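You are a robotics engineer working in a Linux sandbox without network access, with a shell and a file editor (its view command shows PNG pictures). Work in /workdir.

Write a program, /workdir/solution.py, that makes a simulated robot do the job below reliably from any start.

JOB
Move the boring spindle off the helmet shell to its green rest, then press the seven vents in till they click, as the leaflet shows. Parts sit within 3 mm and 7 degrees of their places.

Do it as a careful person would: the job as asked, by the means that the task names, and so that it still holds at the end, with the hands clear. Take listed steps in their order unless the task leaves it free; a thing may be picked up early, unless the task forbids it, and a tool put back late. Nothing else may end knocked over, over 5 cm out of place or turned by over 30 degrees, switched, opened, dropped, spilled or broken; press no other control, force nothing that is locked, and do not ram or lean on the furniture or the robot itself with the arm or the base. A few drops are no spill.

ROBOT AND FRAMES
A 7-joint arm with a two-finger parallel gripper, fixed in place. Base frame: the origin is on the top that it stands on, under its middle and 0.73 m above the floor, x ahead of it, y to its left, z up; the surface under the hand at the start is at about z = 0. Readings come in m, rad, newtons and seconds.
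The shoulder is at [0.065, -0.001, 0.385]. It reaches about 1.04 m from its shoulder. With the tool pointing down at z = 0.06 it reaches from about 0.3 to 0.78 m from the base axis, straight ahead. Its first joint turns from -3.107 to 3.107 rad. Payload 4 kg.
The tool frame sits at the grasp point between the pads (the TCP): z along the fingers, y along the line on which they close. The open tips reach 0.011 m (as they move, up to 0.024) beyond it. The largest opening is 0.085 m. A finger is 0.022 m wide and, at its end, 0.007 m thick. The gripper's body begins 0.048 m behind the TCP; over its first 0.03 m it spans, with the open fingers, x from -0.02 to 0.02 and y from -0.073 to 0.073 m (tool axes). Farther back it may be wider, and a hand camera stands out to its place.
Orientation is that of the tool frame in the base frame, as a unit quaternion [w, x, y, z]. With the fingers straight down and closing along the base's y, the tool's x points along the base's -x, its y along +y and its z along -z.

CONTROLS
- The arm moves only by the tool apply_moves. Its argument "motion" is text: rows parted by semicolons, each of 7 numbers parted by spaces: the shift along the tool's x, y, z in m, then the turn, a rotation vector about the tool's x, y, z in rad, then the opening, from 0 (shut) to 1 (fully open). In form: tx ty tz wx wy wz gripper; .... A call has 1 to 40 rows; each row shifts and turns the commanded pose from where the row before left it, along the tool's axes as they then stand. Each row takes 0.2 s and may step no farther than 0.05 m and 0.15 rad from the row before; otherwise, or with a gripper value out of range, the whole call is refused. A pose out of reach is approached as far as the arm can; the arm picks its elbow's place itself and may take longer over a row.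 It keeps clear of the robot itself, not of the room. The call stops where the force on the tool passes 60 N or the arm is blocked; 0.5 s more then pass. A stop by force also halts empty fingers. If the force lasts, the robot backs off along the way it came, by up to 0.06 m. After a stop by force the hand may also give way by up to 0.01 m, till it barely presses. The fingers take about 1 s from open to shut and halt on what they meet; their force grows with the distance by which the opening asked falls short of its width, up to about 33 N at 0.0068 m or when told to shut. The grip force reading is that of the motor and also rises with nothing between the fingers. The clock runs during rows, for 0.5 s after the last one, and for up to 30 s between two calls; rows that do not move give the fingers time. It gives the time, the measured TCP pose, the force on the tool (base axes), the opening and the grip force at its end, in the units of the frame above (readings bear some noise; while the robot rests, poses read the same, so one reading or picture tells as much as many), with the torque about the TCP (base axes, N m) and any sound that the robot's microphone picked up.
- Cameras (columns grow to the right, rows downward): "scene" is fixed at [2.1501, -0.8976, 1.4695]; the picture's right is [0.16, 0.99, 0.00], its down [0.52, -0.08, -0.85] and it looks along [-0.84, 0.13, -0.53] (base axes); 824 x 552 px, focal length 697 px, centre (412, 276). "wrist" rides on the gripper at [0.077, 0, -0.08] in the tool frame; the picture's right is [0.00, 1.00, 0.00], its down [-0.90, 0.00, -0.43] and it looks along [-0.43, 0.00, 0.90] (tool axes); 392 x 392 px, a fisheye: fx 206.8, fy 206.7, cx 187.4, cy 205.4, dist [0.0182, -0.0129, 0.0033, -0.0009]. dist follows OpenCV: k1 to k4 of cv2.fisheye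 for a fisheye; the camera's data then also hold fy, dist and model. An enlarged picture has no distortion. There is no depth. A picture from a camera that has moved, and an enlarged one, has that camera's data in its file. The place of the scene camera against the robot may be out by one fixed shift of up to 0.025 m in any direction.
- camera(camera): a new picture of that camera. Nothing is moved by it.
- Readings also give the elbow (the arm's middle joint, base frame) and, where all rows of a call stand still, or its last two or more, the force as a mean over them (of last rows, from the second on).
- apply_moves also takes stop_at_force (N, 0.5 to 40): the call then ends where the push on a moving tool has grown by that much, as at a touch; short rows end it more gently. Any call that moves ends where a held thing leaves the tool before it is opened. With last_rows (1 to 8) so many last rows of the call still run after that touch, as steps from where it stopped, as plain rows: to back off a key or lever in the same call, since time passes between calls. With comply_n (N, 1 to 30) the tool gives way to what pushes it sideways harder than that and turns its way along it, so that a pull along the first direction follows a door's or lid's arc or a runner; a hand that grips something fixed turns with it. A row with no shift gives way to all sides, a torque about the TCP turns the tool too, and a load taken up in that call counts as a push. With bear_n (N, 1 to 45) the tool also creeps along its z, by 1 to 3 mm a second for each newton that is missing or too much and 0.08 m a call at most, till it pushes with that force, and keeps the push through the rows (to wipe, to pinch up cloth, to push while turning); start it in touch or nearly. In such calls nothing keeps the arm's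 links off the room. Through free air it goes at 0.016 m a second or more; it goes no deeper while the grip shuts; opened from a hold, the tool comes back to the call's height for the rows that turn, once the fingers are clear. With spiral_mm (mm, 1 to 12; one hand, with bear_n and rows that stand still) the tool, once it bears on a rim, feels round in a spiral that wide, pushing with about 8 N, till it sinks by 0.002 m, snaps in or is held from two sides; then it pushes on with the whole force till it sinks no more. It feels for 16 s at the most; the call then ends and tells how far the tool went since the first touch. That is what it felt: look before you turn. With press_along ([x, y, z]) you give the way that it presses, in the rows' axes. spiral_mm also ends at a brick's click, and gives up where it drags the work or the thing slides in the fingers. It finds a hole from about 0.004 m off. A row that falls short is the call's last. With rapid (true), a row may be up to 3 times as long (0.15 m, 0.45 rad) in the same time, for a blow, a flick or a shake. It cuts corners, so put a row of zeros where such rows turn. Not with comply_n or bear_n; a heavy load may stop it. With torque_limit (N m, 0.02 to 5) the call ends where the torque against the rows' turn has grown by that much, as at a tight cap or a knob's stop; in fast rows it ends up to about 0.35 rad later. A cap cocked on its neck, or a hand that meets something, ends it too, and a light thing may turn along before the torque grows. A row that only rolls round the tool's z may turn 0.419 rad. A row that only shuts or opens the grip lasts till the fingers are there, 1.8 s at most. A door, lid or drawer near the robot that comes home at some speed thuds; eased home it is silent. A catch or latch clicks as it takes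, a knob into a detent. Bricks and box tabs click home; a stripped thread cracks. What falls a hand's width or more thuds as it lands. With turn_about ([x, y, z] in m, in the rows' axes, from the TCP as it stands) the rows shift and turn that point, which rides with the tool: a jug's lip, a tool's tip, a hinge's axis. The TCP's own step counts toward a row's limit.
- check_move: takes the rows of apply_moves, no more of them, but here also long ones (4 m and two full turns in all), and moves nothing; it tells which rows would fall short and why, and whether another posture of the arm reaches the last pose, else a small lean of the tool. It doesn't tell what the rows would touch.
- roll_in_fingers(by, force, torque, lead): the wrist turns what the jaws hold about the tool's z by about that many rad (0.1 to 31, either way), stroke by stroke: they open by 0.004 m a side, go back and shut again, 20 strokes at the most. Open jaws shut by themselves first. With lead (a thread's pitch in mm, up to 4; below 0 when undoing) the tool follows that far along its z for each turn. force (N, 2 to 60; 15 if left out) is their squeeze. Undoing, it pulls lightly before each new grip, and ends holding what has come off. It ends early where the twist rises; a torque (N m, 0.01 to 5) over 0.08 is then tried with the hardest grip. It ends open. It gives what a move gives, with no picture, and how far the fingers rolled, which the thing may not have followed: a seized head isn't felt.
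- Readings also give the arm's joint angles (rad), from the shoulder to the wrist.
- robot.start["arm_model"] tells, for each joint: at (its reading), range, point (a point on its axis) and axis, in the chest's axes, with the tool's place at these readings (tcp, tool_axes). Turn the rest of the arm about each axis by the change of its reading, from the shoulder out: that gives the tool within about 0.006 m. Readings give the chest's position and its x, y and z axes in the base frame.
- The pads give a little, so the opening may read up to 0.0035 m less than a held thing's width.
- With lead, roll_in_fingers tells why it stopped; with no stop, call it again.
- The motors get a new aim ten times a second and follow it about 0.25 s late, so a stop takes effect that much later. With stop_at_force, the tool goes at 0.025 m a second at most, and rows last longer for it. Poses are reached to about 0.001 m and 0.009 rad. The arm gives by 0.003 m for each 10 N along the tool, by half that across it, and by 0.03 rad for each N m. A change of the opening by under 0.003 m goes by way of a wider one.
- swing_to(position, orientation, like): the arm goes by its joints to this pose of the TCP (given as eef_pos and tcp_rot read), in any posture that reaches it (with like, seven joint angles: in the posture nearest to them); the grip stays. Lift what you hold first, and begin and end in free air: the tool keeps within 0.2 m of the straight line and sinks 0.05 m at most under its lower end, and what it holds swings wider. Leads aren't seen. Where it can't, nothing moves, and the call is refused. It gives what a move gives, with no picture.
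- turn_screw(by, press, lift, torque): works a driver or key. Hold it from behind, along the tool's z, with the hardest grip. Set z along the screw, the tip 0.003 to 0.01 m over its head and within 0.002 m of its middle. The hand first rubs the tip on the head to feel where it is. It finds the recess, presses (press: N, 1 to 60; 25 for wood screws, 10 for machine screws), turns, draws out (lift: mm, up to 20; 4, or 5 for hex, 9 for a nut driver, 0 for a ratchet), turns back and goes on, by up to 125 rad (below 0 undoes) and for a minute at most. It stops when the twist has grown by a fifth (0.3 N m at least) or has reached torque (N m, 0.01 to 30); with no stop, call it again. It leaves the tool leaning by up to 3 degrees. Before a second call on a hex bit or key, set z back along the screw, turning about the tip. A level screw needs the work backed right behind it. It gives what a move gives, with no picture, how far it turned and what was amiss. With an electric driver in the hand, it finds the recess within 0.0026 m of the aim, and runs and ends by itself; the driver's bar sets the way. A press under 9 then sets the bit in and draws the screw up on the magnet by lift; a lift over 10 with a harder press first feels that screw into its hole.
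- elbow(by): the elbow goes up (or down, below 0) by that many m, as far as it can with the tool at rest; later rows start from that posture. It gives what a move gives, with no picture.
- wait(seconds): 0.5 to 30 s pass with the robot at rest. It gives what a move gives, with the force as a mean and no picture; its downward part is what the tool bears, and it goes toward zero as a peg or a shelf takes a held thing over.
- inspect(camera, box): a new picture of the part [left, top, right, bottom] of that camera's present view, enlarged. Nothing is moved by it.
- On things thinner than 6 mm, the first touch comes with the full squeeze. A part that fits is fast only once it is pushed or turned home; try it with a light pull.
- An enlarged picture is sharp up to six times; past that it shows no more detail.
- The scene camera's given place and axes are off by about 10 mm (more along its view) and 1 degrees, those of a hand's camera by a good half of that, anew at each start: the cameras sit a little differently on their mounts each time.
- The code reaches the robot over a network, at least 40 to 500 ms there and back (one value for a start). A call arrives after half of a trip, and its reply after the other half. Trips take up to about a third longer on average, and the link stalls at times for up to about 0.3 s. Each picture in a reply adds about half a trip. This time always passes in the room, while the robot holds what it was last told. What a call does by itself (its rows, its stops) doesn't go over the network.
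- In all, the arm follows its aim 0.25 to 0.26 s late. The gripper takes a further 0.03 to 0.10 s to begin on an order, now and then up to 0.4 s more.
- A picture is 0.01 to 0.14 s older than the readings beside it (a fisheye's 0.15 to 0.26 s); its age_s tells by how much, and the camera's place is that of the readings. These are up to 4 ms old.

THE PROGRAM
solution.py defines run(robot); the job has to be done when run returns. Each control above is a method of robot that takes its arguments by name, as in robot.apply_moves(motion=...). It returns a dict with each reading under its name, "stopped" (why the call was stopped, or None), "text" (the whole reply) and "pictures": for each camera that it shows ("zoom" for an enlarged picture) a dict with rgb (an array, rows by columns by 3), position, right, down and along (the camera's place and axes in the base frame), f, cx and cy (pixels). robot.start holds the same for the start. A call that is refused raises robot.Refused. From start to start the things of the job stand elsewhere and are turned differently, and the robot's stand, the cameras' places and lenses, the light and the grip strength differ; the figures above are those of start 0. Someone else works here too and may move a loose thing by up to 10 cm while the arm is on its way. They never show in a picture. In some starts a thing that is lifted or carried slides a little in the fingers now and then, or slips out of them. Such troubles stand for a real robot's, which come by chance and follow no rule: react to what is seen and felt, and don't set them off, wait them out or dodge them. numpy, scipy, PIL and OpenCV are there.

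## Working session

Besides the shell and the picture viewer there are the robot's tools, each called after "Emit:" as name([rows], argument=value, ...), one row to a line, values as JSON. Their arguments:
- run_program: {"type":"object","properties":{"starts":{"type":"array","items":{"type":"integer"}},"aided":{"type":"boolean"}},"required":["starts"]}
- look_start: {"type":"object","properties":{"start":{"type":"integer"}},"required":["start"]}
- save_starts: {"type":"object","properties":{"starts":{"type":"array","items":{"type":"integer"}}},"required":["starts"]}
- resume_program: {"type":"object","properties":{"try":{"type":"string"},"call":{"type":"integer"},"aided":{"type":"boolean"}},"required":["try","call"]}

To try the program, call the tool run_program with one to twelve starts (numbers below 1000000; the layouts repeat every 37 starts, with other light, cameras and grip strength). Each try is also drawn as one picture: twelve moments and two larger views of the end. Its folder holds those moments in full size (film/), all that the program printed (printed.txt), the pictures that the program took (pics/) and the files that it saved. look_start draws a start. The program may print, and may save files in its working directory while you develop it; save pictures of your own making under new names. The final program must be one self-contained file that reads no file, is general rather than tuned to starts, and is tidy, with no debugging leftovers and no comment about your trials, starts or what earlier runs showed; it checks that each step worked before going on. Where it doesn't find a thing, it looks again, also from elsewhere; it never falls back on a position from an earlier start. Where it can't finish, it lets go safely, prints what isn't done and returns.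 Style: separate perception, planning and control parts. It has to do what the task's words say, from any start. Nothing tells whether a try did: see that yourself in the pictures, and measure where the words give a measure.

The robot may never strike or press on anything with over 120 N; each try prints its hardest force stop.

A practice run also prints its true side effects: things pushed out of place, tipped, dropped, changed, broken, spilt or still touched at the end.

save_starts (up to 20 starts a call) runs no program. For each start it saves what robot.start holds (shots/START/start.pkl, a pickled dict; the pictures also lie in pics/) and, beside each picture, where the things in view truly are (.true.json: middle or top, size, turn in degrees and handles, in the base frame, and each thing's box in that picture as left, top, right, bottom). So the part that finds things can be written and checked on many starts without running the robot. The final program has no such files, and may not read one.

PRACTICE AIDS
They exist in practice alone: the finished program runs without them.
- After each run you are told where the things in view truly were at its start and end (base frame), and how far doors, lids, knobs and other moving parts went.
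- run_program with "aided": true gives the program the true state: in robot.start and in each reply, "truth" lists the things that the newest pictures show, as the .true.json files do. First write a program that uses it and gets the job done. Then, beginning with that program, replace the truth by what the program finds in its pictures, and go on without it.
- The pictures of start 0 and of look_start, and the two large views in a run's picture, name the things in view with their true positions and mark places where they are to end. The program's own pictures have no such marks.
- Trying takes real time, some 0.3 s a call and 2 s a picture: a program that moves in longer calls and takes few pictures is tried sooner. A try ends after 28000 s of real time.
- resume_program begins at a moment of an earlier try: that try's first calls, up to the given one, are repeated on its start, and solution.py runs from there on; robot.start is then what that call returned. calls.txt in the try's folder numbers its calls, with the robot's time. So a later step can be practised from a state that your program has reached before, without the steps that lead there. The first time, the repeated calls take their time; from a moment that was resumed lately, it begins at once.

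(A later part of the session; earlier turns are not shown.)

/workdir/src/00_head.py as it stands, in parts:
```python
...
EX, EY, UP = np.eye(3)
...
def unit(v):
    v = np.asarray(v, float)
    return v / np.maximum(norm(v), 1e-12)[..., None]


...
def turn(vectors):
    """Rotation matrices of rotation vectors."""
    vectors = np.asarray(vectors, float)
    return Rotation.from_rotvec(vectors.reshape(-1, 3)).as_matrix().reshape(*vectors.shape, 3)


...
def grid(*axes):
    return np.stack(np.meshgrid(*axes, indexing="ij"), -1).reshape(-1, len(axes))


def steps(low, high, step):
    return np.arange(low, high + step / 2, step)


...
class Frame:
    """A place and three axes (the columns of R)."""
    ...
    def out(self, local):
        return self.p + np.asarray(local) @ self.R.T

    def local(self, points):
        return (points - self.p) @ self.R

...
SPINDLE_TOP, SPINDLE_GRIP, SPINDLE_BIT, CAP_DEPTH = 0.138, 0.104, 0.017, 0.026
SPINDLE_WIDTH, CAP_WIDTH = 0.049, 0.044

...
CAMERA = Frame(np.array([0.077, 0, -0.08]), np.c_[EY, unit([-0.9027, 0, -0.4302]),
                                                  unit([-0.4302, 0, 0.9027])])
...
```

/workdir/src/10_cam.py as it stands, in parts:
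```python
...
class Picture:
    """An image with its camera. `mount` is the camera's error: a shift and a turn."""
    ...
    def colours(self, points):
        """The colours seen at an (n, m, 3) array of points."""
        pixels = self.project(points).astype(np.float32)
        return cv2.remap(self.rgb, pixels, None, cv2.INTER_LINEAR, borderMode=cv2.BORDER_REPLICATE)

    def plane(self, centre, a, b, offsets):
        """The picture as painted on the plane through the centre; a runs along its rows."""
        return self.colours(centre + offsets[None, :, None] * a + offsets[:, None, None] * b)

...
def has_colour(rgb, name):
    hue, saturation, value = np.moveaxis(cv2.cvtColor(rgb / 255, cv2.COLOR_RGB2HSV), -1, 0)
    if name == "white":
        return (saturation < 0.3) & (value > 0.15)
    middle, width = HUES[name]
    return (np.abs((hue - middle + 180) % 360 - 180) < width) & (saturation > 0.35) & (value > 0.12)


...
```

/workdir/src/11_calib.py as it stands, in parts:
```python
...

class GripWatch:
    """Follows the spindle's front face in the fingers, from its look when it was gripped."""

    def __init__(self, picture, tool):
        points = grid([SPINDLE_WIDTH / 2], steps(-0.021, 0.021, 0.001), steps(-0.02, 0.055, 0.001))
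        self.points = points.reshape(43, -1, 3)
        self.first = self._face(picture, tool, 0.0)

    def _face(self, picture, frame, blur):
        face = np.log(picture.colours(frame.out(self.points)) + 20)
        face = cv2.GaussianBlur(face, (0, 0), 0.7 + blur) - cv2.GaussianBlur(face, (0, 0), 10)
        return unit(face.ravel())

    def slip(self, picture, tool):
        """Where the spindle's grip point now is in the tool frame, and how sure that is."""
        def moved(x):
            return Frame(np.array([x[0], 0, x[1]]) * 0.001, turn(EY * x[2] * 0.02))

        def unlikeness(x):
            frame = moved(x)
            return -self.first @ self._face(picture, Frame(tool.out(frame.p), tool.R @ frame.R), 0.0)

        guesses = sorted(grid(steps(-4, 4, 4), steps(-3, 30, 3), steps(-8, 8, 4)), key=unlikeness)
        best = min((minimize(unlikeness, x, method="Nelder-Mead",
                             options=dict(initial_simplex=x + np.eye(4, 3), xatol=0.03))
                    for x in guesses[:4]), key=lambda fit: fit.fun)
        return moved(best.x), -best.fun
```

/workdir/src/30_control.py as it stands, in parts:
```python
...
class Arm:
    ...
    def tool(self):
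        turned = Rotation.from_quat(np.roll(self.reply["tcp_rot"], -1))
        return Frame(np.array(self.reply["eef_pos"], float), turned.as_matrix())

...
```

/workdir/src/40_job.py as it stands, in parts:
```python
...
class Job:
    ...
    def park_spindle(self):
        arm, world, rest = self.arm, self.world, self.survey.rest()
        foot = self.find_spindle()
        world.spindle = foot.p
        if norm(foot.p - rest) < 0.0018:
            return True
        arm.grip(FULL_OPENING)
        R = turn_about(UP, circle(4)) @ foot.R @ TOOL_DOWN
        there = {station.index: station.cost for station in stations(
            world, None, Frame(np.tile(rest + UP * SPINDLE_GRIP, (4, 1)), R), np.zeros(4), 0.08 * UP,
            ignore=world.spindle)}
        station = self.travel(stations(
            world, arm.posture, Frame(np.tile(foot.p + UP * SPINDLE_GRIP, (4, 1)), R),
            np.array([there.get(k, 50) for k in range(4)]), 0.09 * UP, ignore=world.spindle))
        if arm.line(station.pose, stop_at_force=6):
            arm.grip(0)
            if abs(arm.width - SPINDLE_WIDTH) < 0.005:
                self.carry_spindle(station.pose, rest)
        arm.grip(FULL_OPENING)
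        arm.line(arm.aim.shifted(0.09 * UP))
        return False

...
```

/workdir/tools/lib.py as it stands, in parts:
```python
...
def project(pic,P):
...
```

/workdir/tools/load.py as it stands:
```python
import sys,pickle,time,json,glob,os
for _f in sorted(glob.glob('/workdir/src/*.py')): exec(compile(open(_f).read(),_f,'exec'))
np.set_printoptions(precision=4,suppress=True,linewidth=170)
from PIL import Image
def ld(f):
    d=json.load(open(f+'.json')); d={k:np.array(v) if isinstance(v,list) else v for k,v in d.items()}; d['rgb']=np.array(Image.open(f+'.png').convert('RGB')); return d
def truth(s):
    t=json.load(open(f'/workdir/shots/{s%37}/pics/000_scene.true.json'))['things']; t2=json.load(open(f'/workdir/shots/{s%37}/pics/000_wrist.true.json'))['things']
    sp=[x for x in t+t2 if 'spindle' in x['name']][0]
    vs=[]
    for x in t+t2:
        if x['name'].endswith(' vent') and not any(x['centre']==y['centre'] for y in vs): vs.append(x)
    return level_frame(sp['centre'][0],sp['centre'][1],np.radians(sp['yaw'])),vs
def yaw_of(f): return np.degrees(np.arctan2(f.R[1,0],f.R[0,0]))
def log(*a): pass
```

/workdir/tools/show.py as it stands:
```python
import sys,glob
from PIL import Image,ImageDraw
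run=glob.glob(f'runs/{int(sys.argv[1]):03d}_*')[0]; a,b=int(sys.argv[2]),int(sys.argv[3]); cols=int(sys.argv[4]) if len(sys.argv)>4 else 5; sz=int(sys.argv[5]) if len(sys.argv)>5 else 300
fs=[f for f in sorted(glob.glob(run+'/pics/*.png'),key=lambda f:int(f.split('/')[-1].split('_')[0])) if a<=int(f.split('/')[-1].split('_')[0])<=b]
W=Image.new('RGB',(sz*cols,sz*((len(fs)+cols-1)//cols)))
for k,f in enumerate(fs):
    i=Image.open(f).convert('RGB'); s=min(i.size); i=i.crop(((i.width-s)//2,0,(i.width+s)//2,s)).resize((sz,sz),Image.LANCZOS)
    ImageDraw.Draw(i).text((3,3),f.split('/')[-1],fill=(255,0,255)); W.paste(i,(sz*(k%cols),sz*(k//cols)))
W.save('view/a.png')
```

View /workdir/view/a.png

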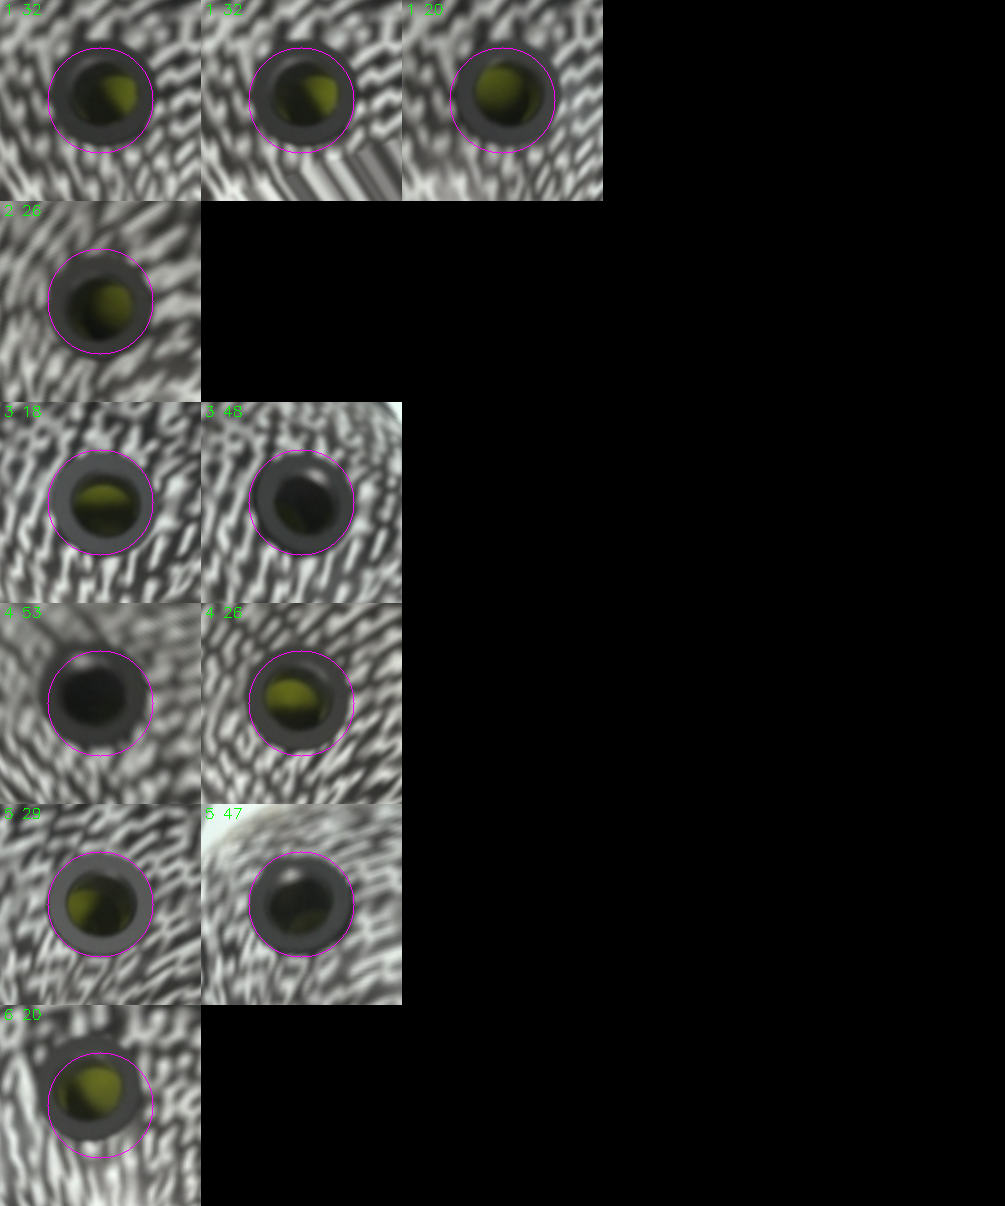

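```bash
cd /workdir; ls -la runs/009_start3 runs/008_start8 runs/005_start3 runs/004_start0; python - <<'EOF'
import pickle
d=pickle.load(open('/workdir/runs/009_start3/pics.pkl','rb'))
print(type(d),len(d))
for k in (d if isinstance(d,dict) else range(len(d))):
    x=d[k]
    if isinstance(x,dict): print(k,x['rgb'].shape,x['position'],x.get('model'))
    else: print(k,type(x),[type(y) if not isinstance(y,str) else y for y in x])
EOF
cat shots/3/pics/000_wrist.true.json | head -c 1500
```

```text
runs/004_start0:
total 872
drwxr-xr-x  2 agent agent   4096 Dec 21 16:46 .
drwxr-xr-x 10 agent agent   4096 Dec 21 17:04 ..
-rw-r--r--  1 agent agent    147 Jan  1  1970 calls.txt
-rw-r--r--  1 agent agent 870093 Jan  1  1970 film.png
-rw-r--r--  1 agent agent   1135 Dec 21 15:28 printed.txt
-rw-r--r--  1 agent agent   2225 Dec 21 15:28 solution.py

runs/005_start3:
total 1100
drwxr-xr-x  2 agent agent    4096 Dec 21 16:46 .
drwxr-xr-x 10 agent agent    4096 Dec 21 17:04 ..
-rw-r--r--  1 agent agent     579 Jan  1  1970 calls.txt
-rw-r--r--  1 agent agent 1105089 Jan  1  1970 film.png
-rw-r--r--  1 agent agent    3478 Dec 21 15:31 printed.txt
-rw-r--r--  1 agent agent    3709 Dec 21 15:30 solution.py

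runs/008_start8:
total 5136
drwxr-xr-x  2 agent agent    4096 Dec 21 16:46 .
drwxr-xr-x 10 agent agent    4096 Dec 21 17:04 ..
-rw-r--r--  1 agent agent     664 Jan  1  1970 calls.txt
-rw-r--r--  1 agent agent 1072270 Jan  1  1970 film.png
-rw-r--r--  1 agent agent 4153979 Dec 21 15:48 pics.pkl
-rw-r--r--  1 agent agent    6992 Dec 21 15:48 printed.txt
-rw-r--r--  1 agent agent    7387 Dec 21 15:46 solution.py

runs/009_start3:
total 7448
drwxr-xr-x  2 agent agent    4096 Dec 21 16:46 .
drwxr-xr-x 10 agent agent    4096 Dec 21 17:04 ..
-rw-r--r--  1 agent agent    1837 Jan  1  1970 calls.txt
-rw-r--r--  1 agent agent 1179858 Jan  1  1970 film.png
-rw-r--r--  1 agent agent 6403112 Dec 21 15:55 pics.pkl
-rw-r--r--  1 agent agent   16057 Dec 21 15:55 printed.txt
-rw-r--r--  1 agent agent    7427 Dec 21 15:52 solution.py
<class 'list'> 8
0 (552, 824, 3) [ 1.5904 -0.764   1.5459] None
1 (552, 824, 3) [ 1.5904 -0.764   1.5459] None
2 (552, 824, 3) [ 1.5904 -0.764   1.5459] None
3 (392, 392, 3) [0.4691 0.0178 0.2864] None
4 (392, 392, 3) [ 0.7651 -0.0415  0.2618] None
5 (392, 392, 3) [0.6969 0.0657 0.1744] None
6 (392, 392, 3) [0.6492 0.1286 0.1853] None
7 (392, 392, 3) [0.7012 0.1067 0.1409] None
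{"time_s": 0.0, "things": [{"name": "boring spindle", "centre": [0.264, 0.327, 0.242], "size": [0.044, 0.044, 0.154], "yaw": 0.0, "tilt": 0, "foot_top_z": [0.165, 0.319], "box": [216, -22, 304, 57]}, {"name": "red vent", "centre": [0.237, 0.126, 0.012], "size": [0.024, 0.024, 0.022], "yaw": 166.0, "tilt": 90, "foot_top_z": [-0.005, 0.029], "box": [132, 45, 144, 56]}, {"name": "blue vent", "centre": [0.451, 0.092, 0.011], "size": [0.024, 0.024, 0.022], "yaw": 23.0, "tilt": 180, "foot_top_z": [0.0, 0.022], "box": [121, 128, 132, 138]}, {"name": "yellow vent", "centre": [0.24, 0.526, 0.011], "size": [0.024, 0.024, 0.022], "yaw": 172.0, "tilt": 0, "foot_top_z": [0.0, 0.022], "box": [289, 56, 302, 69]}, {"name": "yellow vent", "centre": [0.537, 0.46, 0.021], "size": [0.024, 0.024, 0.022], "yaw": 92.0, "tilt": 0, "foot_top_z": [0.01, 0.032], "box": [263, 163, 273, 174]}, {"name": "blue vent", "centre": [0.071, 0.322, 0.021], "size": [0.024, 0.024, 0.022], "yaw": 107.0, "tilt": 0, "foot_top_z": [0.01, 0.032], "box": [213, -11, 225, -2]}, {"name": "red vent", "centre": [0.559, 0.117, 0.011], "size": [0.024, 0.024, 0.022], "yaw": -18.0, "tilt": 180, "foot_top_z": [0.0, 0.022], "box": [133, 168, 143, 178]}, {"name": "white vent", "centre": [-0.024, 0.467, 0.021], "size": [0.024, 0.024, 0.022], "yaw": 59.0, "tilt": 0, "foot_top_z": [0.01, 0.032], "box": [266, -22, 276, -17]}, {"name": "helmet shell jig", "centre": [0.298, 0.328, 0.095], "size": [0.395, 0.26, 0.171], "yaw": 0.0, "tilt": 
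```

```bash
cd /workdir; sed -n 28,50p runs/010_start8/calls.txt; ls runs/010_start8/pics | sed -n 20,40p; python tools/show.py 10 28 52 3 420
```

```text
28 43.3 s apply_moves
29 45.4 s apply_moves
30 46.5 s wait
31 46.6 s camera
32 48.4 s apply_moves
33 51.9 s apply_moves
34 53.0 s wait
35 53.1 s camera
36 55.2 s apply_moves
37 56.3 s wait
38 56.4 s camera
39 58.1 s apply_moves
40 61.9 s apply_moves
41 63.1 s apply_moves
42 64.5 s apply_moves
43 66.5 s swing_to
44 67.6 s wait
45 67.6 s inspect
46 69.1 s apply_moves
47 70.2 s wait
48 70.2 s inspect
49 71.6 s inspect
50 72.2 s inspect
024_zoom.png
025_zoom.json
025_zoom.png
028_zoom.json
028_zoom.png
037_wrist.json
037_wrist.png
042_wrist.json
042_wrist.png
046_wrist.json
046_wrist.png
055_zoom.json
055_zoom.png
058_zoom.json
058_zoom.png
059_zoom.json
059_zoom.png
060_zoom.json
060_zoom.png
061_zoom.json
061_zoom.png
```

View /workdir/view/a.png

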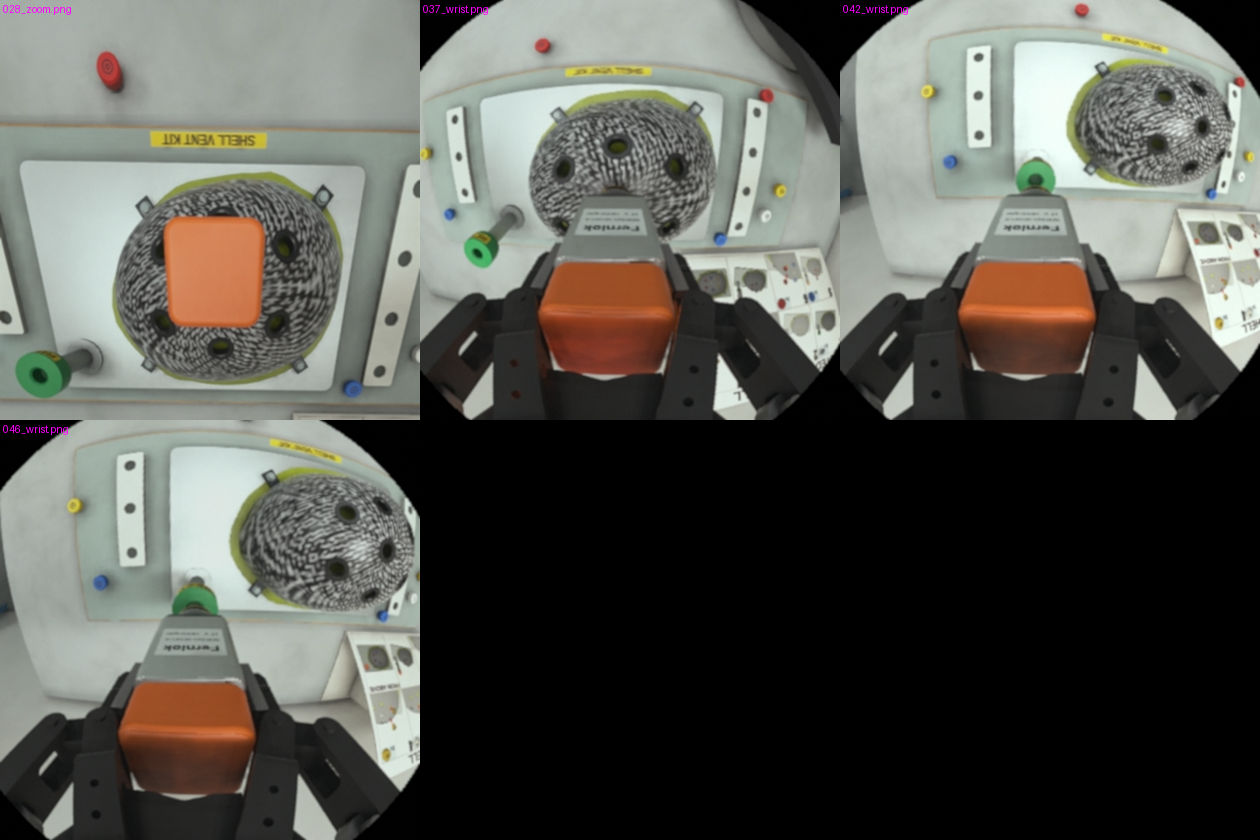

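```bash
cd /workdir; python - <<'EOF'
import re
p='src/11_calib.py'; s=open(p).read()
i=s.index('class GripWatch')
s=s[:i]+'''class GripWatch:
    """Follows the spindle's front face in the fingers, from its look when it was gripped."""

    def __init__(self, picture, tool):
        points = grid([SPINDLE_WIDTH / 2], steps(-0.03, 0.03, 0.001), steps(-0.03, 0.056, 0.001))
        self.points = points.reshape(61, -1, 3)
        self.first = self._face(picture, tool)

    def _face(self, picture, frame):
        """The orange cap's outline and the markings of the body, free of the lighting."""
        rgb = picture.colours(frame.out(self.points))
        cap = np.clip((rgb[..., 0] - rgb[..., 1:].mean(-1)) / (rgb.sum(-1) + 20), 0.05, 0.25)
        body = np.log(rgb[10:-10, 42:].mean(-1) + 20)
        return np.concatenate([
            unit((cv2.GaussianBlur(part, (0, 0), 0.7) - cv2.GaussianBlur(part, (0, 0), 5)).ravel())
            for part in (cap[:, :50], body)]) / np.sqrt(2)

    def slip(self, picture, tool):
        """Where the spindle's grip point now is in the tool frame, and how sure that is."""
        def moved(x):
            return Frame(np.array([x[0], 0, x[1]]) * 0.001, turn(EY * x[2] * 0.02))

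        def unlikeness(x):
            frame = moved(x)
            return -self.first @ self._face(picture, Frame(tool.out(frame.p), tool.R @ frame.R))

        guesses = sorted(grid(steps(-8, 8, 4), steps(-6, 24, 3), steps(-9, 9, 3)), key=unlikeness)
        best = min((minimize(unlikeness, x, method="Nelder-Mead",
                             options=dict(initial_simplex=x + np.eye(4, 3), xatol=0.03))
                    for x in guesses[:4]), key=lambda fit: fit.fun)
        return moved(best.x), -best.fun


'''
open(p,'w').write(s)
EOF
cat > tools/tgrip.py <<'EOF'
exec(open('/workdir/tools/load.py').read())
run=glob.glob(f'runs/{int(sys.argv[1]):03d}_*')[0]
mount=np.array([float(v) for v in re.findall(r'\[([^\]]*)\]',[l for l in open(run+'/printed.txt') if l.startswith('calibrated')][0])[1].split()]) if (re:=__import__('re')) else 0
def get(n):
    d=ld(f'{run}/pics/{int(n):03d}_wrist'); p=Picture(d,mount); R=p.given.R@CAMERA.R.T
    return p,Frame(p.given.p-R@CAMERA.p,R)
p,t=get(sys.argv[2]); w=GripWatch(p,t)
Image.fromarray(cv2.resize(p.colours(t.out(w.points)).astype(np.uint8),None,fx=6,fy=6)).save('view/a.png')
for n in sys.argv[3:]:
    p,t=get(n); t0=time.time(); s,l=w.slip(p,t); print(n,s.p*1000,np.degrees(np.arcsin(s.R[0,2])),l,time.time()-t0)
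    for sh,a in (((0.003,0,-0.008),0.0),((0,0,-0.015),0.1),((-0.004,0,-0.003),-0.15)):
        f=Frame(t.out(sh),t.R@turn(EY*a)); s,l=w.slip(p,f); print('   ',f.local(t.p)*1000,-np.degrees(a),s.p*1000,np.degrees(np.arcsin(s.R[0,2])),l)
EOF
python tools/tgrip.py 10 37 42 46
```

```text
42 [-1.7321  0.      3.2211] 0.5873223034974321 0.8332537309095606 2.2161684036254883
    [-3.  0.  8.] -0.0 [-4.7508  0.     11.2506] 0.5922744793890293 0.8331768390839918
    [-1.4975 -0.     14.9251] -5.729577951308233 [-3.5233  0.     17.9245] -5.175191354865617 0.8332586357796057
    [ 4.4034 -0.      2.3686] 8.594366926962348 [3.1429 0.     5.8993] 9.18858420754377 0.8332764404054162
46 [-1.8264  0.      3.405 ] 0.7297967036614192 0.7848471790972744 1.759089708328247
    [-3. -0.  8.] -0.0 [-4.7621  0.     11.272 ] 0.696998426637353 0.7848566687552816
    [-1.4975 -0.     14.9251] -5.729577951308233 [-3.6228  0.     18.0867] -5.031670242173025 0.7848528386075522
    [ 4.4034 -0.      2.3686] 8.594366926962348 [3.1513 0.     5.8441] 9.288878769374334 0.7848604928235852
```

View /workdir/view/a.png

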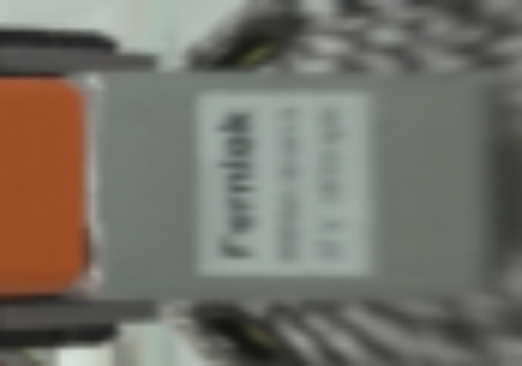

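```bash
cd /workdir; cat > /tmp/t.py <<'EOF'
exec(open('/workdir/tools/load.py').read())
for s in range(0,37,3):
    d=pickle.load(open(f'shots/{s}/start.pkl','rb'))
    T=Frame(np.array(d['eef_pos']),Rotation.from_quat(np.roll(d['tcp_rot'],-1)).as_matrix())
    w=d['pictures']['wrist']; p=Picture(w)
    print(s,T.local(p.given.p),T.R.T@p.given.R[:,2],T.R.T@p.given.R[:,0],w['f'],w['cx'],w['cy'],w['dist'],w['rgb'].shape)
EOF
python /tmp/t.py; cat runs/010_start8/pics/037_wrist.json; python -c "
from PIL import Image
Image.open('/workdir/runs/010_start8/pics/037_wrist.png').resize((980,980),Image.LANCZOS).save('/workdir/view/a.png')"
```

```text
0 [ 0.0768 -0.0004 -0.0799] [-0.4302  0.0008  0.9027] [ 0.0004  1.     -0.0007] 206.8 187.4 205.4 [ 0.0182 -0.0129  0.0033 -0.0009] (392, 392, 3)
3 [ 0.0762  0.0001 -0.0797] [-0.4304 -0.0014  0.9026] [-0.0014  1.      0.0008] 206.8 187.4 205.4 [ 0.0182 -0.0129  0.0033 -0.0009] (392, 392, 3)
6 [ 0.0766 -0.0006 -0.0796] [-0.4309 -0.0011  0.9024] [-0.0005  1.      0.0009] 206.8 187.4 205.4 [ 0.0182 -0.0129  0.0033 -0.0009] (392, 392, 3)
9 [ 0.0773 -0.0005 -0.0798] [-0.4314 -0.0003  0.9022] [-0.0007  1.      0.    ] 206.8 187.4 205.4 [ 0.0182 -0.0129  0.0033 -0.0009] (392, 392, 3)
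12 [ 0.0771  0.     -0.0796] [-0.4294 -0.0022  0.9031] [-0.0021  1.      0.0014] 206.8 187.4 205.4 [ 0.0182 -0.0129  0.0033 -0.0009] (392, 392, 3)
15 [ 0.0774 -0.0001 -0.0799] [-0.4313  0.0009  0.9022] [ 0.0013  1.     -0.0004] 206.8 187.4 205.4 [ 0.0182 -0.0129  0.0033 -0.0009] (392, 392, 3)
18 [ 0.0766 -0.0001 -0.0798] [-0.4316  0.0003  0.9021] [0.0013 1.     0.0003] 206.8 187.4 205.4 [ 0.0182 -0.0129  0.0033 -0.0009] (392, 392, 3)
21 [ 0.0772  0.0003 -0.0794] [-0.4301  0.0013  0.9028] [ 0.0023  1.     -0.0003] 206.8 187.4 205.4 [ 0.0182 -0.0129  0.0033 -0.0009] (392, 392, 3)
24 [ 0.077   0.0002 -0.0799] [-0.4308 -0.0002  0.9024] [-0.0016  1.     -0.0005] 206.8 187.4 205.4 [ 0.0182 -0.0129  0.0033 -0.0009] (392, 392, 3)
27 [ 0.0765  0.0004 -0.0799] [-0.4294 -0.0012  0.9031] [-0.      1.      0.0013] 206.8 187.4 205.4 [ 0.0182 -0.0129  0.0033 -0.0009] (392, 392, 3)
30 [ 0.0773 -0.0002 -0.0798] [-0.4319  0.0012  0.9019] [ 0.0001  1.     -0.0012] 206.8 187.4 205.4 [ 0.0182 -0.0129  0.0033 -0.0009] (392, 392, 3)
33 [ 0.0765 -0.0003 -0.0797] [-0.4297  0.0015  0.903 ] [ 0.0013  1.     -0.001 ] 206.8 187.4 205.4 [ 0.0182 -0.0129  0.0033 -0.0009] (392, 392, 3)
36 [ 0.077   0.0008 -0.0798] [-0.43    0.0011  0.9028] [ 0.0005  1.     -0.001 ] 206.8 187.4 205.4 [ 0.0182 -0.0129  0.0033 -0.0009] (392, 392, 3)
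{"position": [0.3973, -0.0461, 0.3644], "right": [-0.7093, 0.7049, -0.0014], "down": [0.6365, 0.6414, 0.4283], "along": [0.3028, 0.3029, -0.9036], "f": 206.8, "cx": 187.4, "cy": 205.4, "fy": 206.7, "dist": [0.0182, -0.0129, 0.0033, -0.0009], "model": "fisheye", "age_s": 0.176}
```

View /workdir/view/a.png

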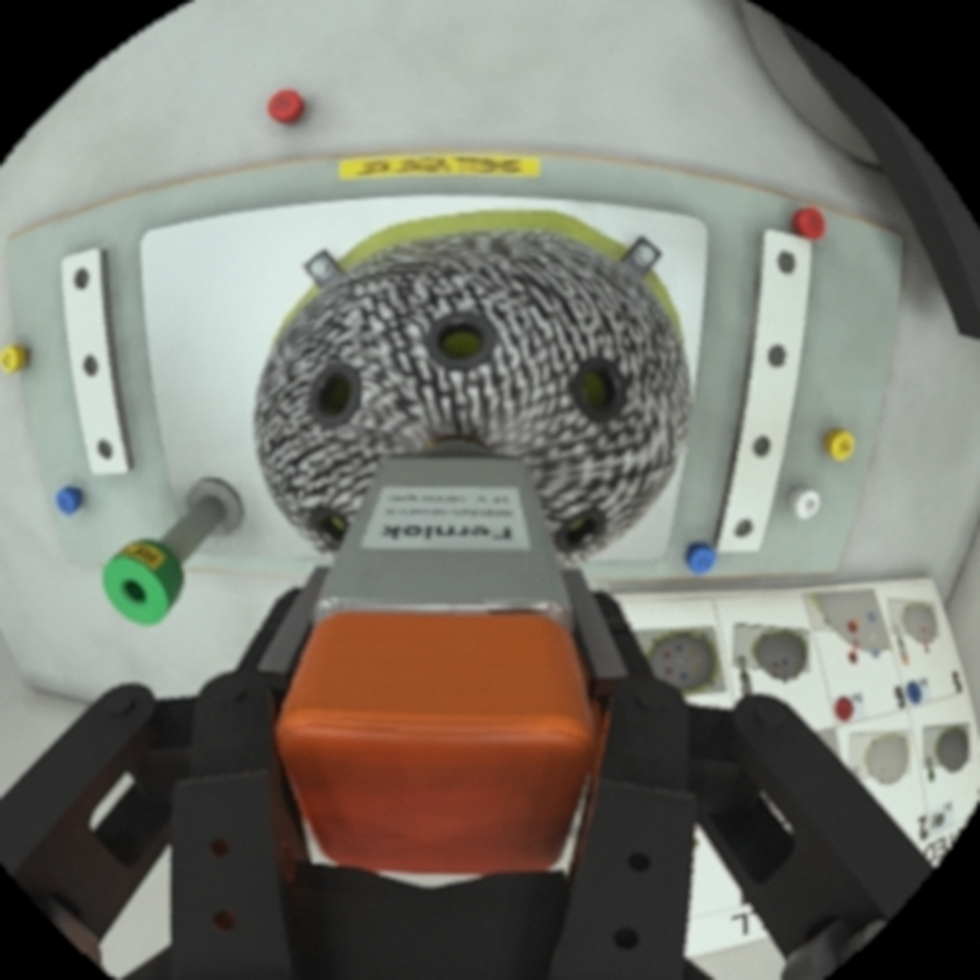

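```bash
cd /workdir; cat > /tmp/t.py <<'EOF'
exec(open('/workdir/tools/load.py').read())
mount=np.array([0.0037,0.0059,0.0063,0.0034,0.0058,-0.0104])
d=ld('runs/010_start8/pics/037_wrist'); p=Picture(d,mount); R=p.given.R@CAMERA.R.T; t=Frame(p.given.p-R@CAMERA.p,R)
print(t.p,t.local(p.camera.p))
im=cv2.resize(d['rgb'],None,fx=2.5,fy=2.5,interpolation=cv2.INTER_CUBIC)
def poly(pts,c):
    pts=np.array(pts,float); q=np.concatenate([np.linspace(a,b,12) for a,b in zip(pts,np.roll(pts,-1,0))])
    px=(p.project(t.out(q))+0.5)*2.5-0.5; cv2.polylines(im,[np.round(px).astype(np.int32)],True,c,1)
h=0.022
poly([(h,h,-0.034),(h,-h,-0.034),(-h,-h,-0.034),(-h,h,-0.034)],(0,255,255))
poly([(h,h,-0.034),(h,-h,-0.034),(h,-h,-0.008),(h,h,-0.008)],(0,255,255))
poly([(h,h,0.07),(h,-h,0.07),(h,-h,-0.008),(h,h,-0.008)],(255,0,255))
for y in (0.024,-0.024): poly([(0.011,y,0.019),(-0.011,y,0.019),(-0.011,y,-0.018),(0.011,y,-0.018)],(255,255,0))
Image.fromarray(im).save('view/a.png')
z=Picture(ld('runs/010_start8/pics/028_zoom'),mount)
top=np.array([0.452,0.0104,0.319]); off=steps(-0.06,0.06,0.0004)
mask=has_colour(z.plane(top,EX,EY,off),'orange').astype(np.uint8)
for c in cv2.findContours(mask,cv2.RETR_EXTERNAL,cv2.CHAIN_APPROX_NONE)[0]:
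    r=cv2.minAreaRect(c)
    if r[1][0]>30: print(np.array(r[1])*0.4,r)
EOF
python /tmp/t.py
```

```text
[0.4515 0.0083 0.2842] [ 0.069   0.0037 -0.0769]
[43.8406 44.1235] ((149.75001525878906, 144.75), (109.6015396118164, 110.30865478515625), 45.0)
```

View /workdir/view/a.png

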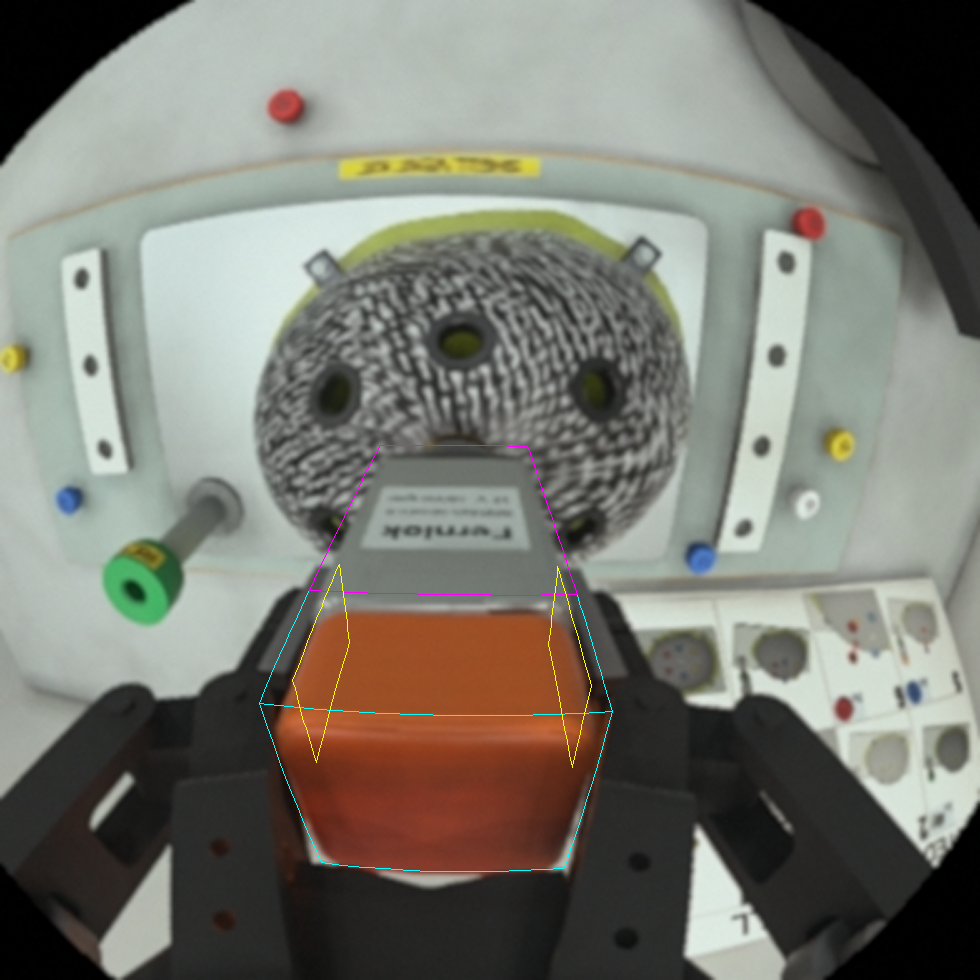

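```bash
cd /workdir; for r in 005_start3 006_start8 007_start8 008_start8 009_start3; do echo == $r; grep -n -iE "0\.04[0-9]+|spindle" runs/$r/printed.txt | cut -c1-220 | head -14; done; sed -n 1,200p runs/009_start3/solution.py | grep -n -i -B2 -A22 "spindle" | head -90
```

```text
== 005_start3
1:[{'name': 'boring spindle', 'centre': [0.264, 0.327, 0.242], 'size': [0.044, 0.044, 0.154], 'yaw': 0.0, 'tilt': 0, 'foot_top_z': [0.165, 0.319]}, {'name': 'red vent', 'centre': [0.237, 0.126, 0.012], 'size': [0.024, 0.
3:go [0.044 0.427 0.36 ] -> [0.0436, 0.427, 0.3593] None [0.1, 1.0, 0.3] []
4:go [0.044 0.527 0.3  ] -> [0.0448, 0.5281, 0.3002] None [-0.1, 0.3, 0.6] []
5:go [0.044 0.427 0.36 ] -> [0.0435, 0.4271, 0.3613] None [0.2, -0.3, 0.0] []
6:go [0.044 0.427 0.4  ] -> [0.0444, 0.4281, 0.4011] None [-0.3, 0.1, -0.1] []
== 006_start8
26:{'stopped': None, 'text': 'would fall short: row 1 (row 1: joint 4 at its end (1 is at the shoulder); short by 0.136 m and 0.0 rad; no clear posture reaches the last pose from here; it does with the tool turned by [0.
27:{'stopped': None, 'text': 'would fall short: row 3 (row 3: joint 6, 7 at its end (1 is at the shoulder); short by 0.001 m and 0.384 rad; another posture of the arm reaches the last pose)', 'would fall short': 'row 3 (
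30:time_s: 39.6 | eef_pos: [0.4535, 0.0099, 0.3702] | tcp_rot: [0.0, -0.564, 0.826, -0.001] | contact_force: [-0.4, 0.5, 0.8] | ft_torque: [0.0, 0.0, 0.0] | gripper_width: 0.0852 | grip_force: 0.0 | joint angles: [0.459,
== 007_start8
19:grip 0.0484 24.3 None
27:gripper_width: 0.0484
33:go [ 0.6486 -0.0651  0.33  ] err [-0.5 -0.5 -2. ] [-6.  4. -3.] None [-0.1, -0.1, -6.3] [-0.094, 0.742, 0.042, 1.014, -0.03, 1.393, -2.222] 24.1
34:go [ 0.6486 -0.0651  0.28  ] err [-0.2 -0.3  0.2] [-1.  2. -3.] None [-0.3, -0.1, -5.3] [-0.089, 0.77, 0.049, 1.114, -0.035, 1.26, -2.218] 25.2
36:    time_s: 27.9 | eef_pos: [0.6491, -0.0647, 0.2479] | tcp_rot: [0.0, -0.384, 0.923, 0.001] | contact_force: [0.6, 0.2, -4.1] | ft_torque: [0.1, -0.04, 0.03] | gripper_width: 0.0484 | grip_force: 24.1 | joint angles:
41:go [0.453 0.01  0.4  ] err [-0.4 -0.1  0.2] [-3. -3.  4.] None [1.3, 0.5, 0.2] [-0.014, 0.215, -0.045, 1.635, 0.01, 1.288, 2.405] 47.5
45:swing [ 0.0219  0.2496  0.      1.7228  0.0001  1.1691 -0.0219] [0.044, 0.251, 0.03, 1.721, -0.01, 1.173, -0.009] [ 0.  -0.4 -0.3] 5.4 [-0.0668  0.3541  0.2145]
47:go [0.453 0.01  0.4  ] err [-0.2  0.3 -0.1] [ 2. -0. -2.] None [0.3, 0.0, -0.6] [0.044, 0.216, 0.028, 1.634, -0.009, 1.292, -0.012] 61.8
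50:go [0.453 0.01  0.4  ] err [ 0.  -0.7  0.5] [6. 1. 1.] None [0.4, -0.2, -0.3] [0.044, 0.213, 0.031, 1.635, -0.009, 1.288, -1.353] 69.2
== 008_start8
3:grip 0.0479 24.5 None
8:    time_s: 19.9 | eef_pos: [0.6485, -0.0648, 0.2483] | tcp_rot: [-0.004, 0.924, -0.382, 0.0] | contact_force: [0.2, 0.4, -5.2] | ft_torque: [0.03, -0.05, 0.0] | gripper_width: 0.0479 | grip_force: 23.9 | joint angles:
13:go [0.307  0.262  0.0455] err [ 0.8  0.3 -0.7] [-0. -4. -3.] None [0.4, 0.0, 0.3] [0.801, 0.843, -0.012, 2.145, 0.056, 0.157, -0.061] 28.5
== 009_start3
6:swing [-0.0436  0.5806  0.      1.5884  0.0001  0.9725  0.0434] [-0.051, 0.579, -0.014, 1.593, 0.009, 0.965, 0.033] [-0.3  0.3 -0.2] 5.5 [ 0.4772  0.5961 -0.1116]
9:go [ 0.55 -0.02  0.07] err [-0.1  0.6  2.6] [0. 2. 2.] None [0.8, -0.1, -0.6] [-0.045, 0.888, -0.007, 1.707, 0.01, 0.546, 0.03] 22.8
10:go [ 0.55 -0.02  0.04] err [-1.4  2.   1.1] [0. 4. 2.] None [-0.7, 0.6, -0.7] [-0.042, 0.951, -0.005, 1.709, 0.01, 0.478, 0.028] 23.7
11:go [ 0.55 -0.02  0.  ] err [-0.8 -0.5 24. ] [0. 2. 2.] stopped in row 20: the force on the tool changed by as much as was asked; the commanded pose now lies on the row's line, as far along as the tool got [-0.3, 0.8, 
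12:    time_s: 28.4 | eef_pos: [0.5492, -0.0205, 0.024] | tcp_rot: [0.0, 1.0, -0.001, 0.001] | contact_force: [-0.3, 0.8, -0.4] | ft_torque: [0.03, -0.04, 0.01] | gripper_width: 0.0235 | grip_force: 0.6 | joint angles: [
14:go [ 0.5492 -0.0205  0.074 ] err [ 0.5  0.  -1.1] [0. 0. 0.] None [-0.1, -0.6, 0.4] [-0.049, 0.887, -0.007, 1.707, 0.012, 0.546, 0.033] 29.4
23:go [ 0.55 -0.02  0.07] err [-0.9  1.   0.2] [-4.  5. -1.] None [-0.6, -0.7, -0.5] [-0.073, 0.885, -0.023, 2.229, 0.021, -0.497, 0.044] 37.5
24:go [ 0.55 -0.02  0.04] err [0.4 1.2 1.1] [-3.  5. -3.] None [0.8, 0.3, -0.4] [-0.072, 0.97, -0.021, 2.21, 0.021, -0.564, 0.044] 38.4
25:go [ 0.55 -0.02  0.  ] err [ 0.1 -0.4 26.4] [-4.  5. -1.] stopped in row 16: the force on the tool changed by as much as was asked; the commanded pose now lies on the row's line, as far along as the tool got [0.5, -0.
26:    time_s: 42.2 | eef_pos: [0.5501, -0.0204, 0.0264] | tcp_rot: [0.002, 0.965, 0.0, 0.261] | contact_force: [0.5, -0.1, 0.8] | ft_torque: [0.0, 0.03, -0.02] | gripper_width: 0.0235 | grip_force: 0.0 | joint angles: [
28:go [ 0.5501 -0.0204  0.0764] err [-1.6  1.2 -0.5] [0. 0. 0.] None [0.5, 0.1, 0.5] [-0.075, 0.867, -0.023, 2.234, 0.023, -0.485, 0.042] 43.2
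30:go [ 0.55 -0.02  0.07] err [-0.2  0.2 -0.6] [ 3. -2.  3.] None [-0.8, 0.5, 0.3] [-0.098, 0.991, -0.03, 2.34, 0.047, -0.883, 0.045] 44.3
31:go [ 0.55 -0.02  0.04] err [ 1.7  0.  -0.1] [ 3. -2.  3.] None [-0.3, -0.3, -0.8] [-0.098, 1.084, -0.026, 2.307, 0.049, -0.944, 0.047] 45.2
32:go [ 0.55 -0.02  0.  ] err [ 1.5  0.4 25.5] [ 3. -2.  3.] stopped in row 17: the force on the tool changed by as much as was asked; the commanded pose now lies on the row's line, as far along as the tool got [-0.1, 0.
```

```bash
cd /workdir; python - <<'EOF'
p='src/11_calib.py'; s=open(p).read()
i=s.index('class GripWatch'); j=s.index('    def slip(self')
s=s[:i]+'''class GripWatch:
    """Follows the spindle's front face in the fingers, from its look when it was gripped."""

    def __init__(self, picture, tool):
        points = grid([BODY_WIDTH / 2], steps(-0.018, 0.018, 0.001),
                      SPINDLE_GRIP - steps(0.04, 0.126, 0.001))
        self.points = points.reshape(37, -1, 3)
        self.first = self._face(picture, tool)

    def _face(self, picture, frame):
        face = np.log(picture.colours(frame.out(self.points)) + 20)
        detail = cv2.GaussianBlur(face, (0, 0), 0.7) - cv2.GaussianBlur(face, (0, 0), 4)
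        return unit(np.tanh(detail / 0.1).ravel())

'''+s[j:]
open(p,'w').write(s)
p='src/00_head.py'; s=open(p).read()
s=s.replace('SPINDLE_WIDTH, CAP_WIDTH = 0.049, 0.044','BODY_WIDTH, CAP_WIDTH = 0.040, 0.044')
open(p,'w').write(s)
p='src/40_job.py'; s=open(p).read()
s=s.replace('abs(arm.width - SPINDLE_WIDTH) < 0.005','abs(arm.width - CAP_WIDTH) < 0.007')
open(p,'w').write(s)
EOF
python tools/tgrip.py 10 37 42 46
```

```text
42 [ 0.2377  0.     -0.3928] -0.10547475870533289 0.9642011689019985 0.6221320629119873
    [-3.  0.  8.] -0.0 [-2.8156  0.      7.6829] -0.05330200891775217 0.9642060408387183
    [-1.4975 -0.     14.9251] -5.729577951308233 [-1.3013  0.     14.6777] -5.8035095540302475 0.9641984236911825
    [ 4.4034 -0.      2.3686] 8.594366926962348 [4.5496 0.     2.0338] 8.505005399733706 0.9641999479415531
46 [ 0.2891  0.     -0.5181] -0.08973948495627788 0.9658979838113119 0.694434404373169
    [-3. -0.  8.] -0.0 [-2.6963  0.      7.4617] -0.08989244874971335 0.9658873314056051
    [-1.4975 -0.     14.9251] -5.729577951308233 [-1.1409  0.     14.418 ] -5.820633463284954 0.9658931737513927
    [ 4.4034 -0.      2.3686] 8.594366926962348 [4.6212 0.     1.7945] 8.503867007999853 0.9658996663894385
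```

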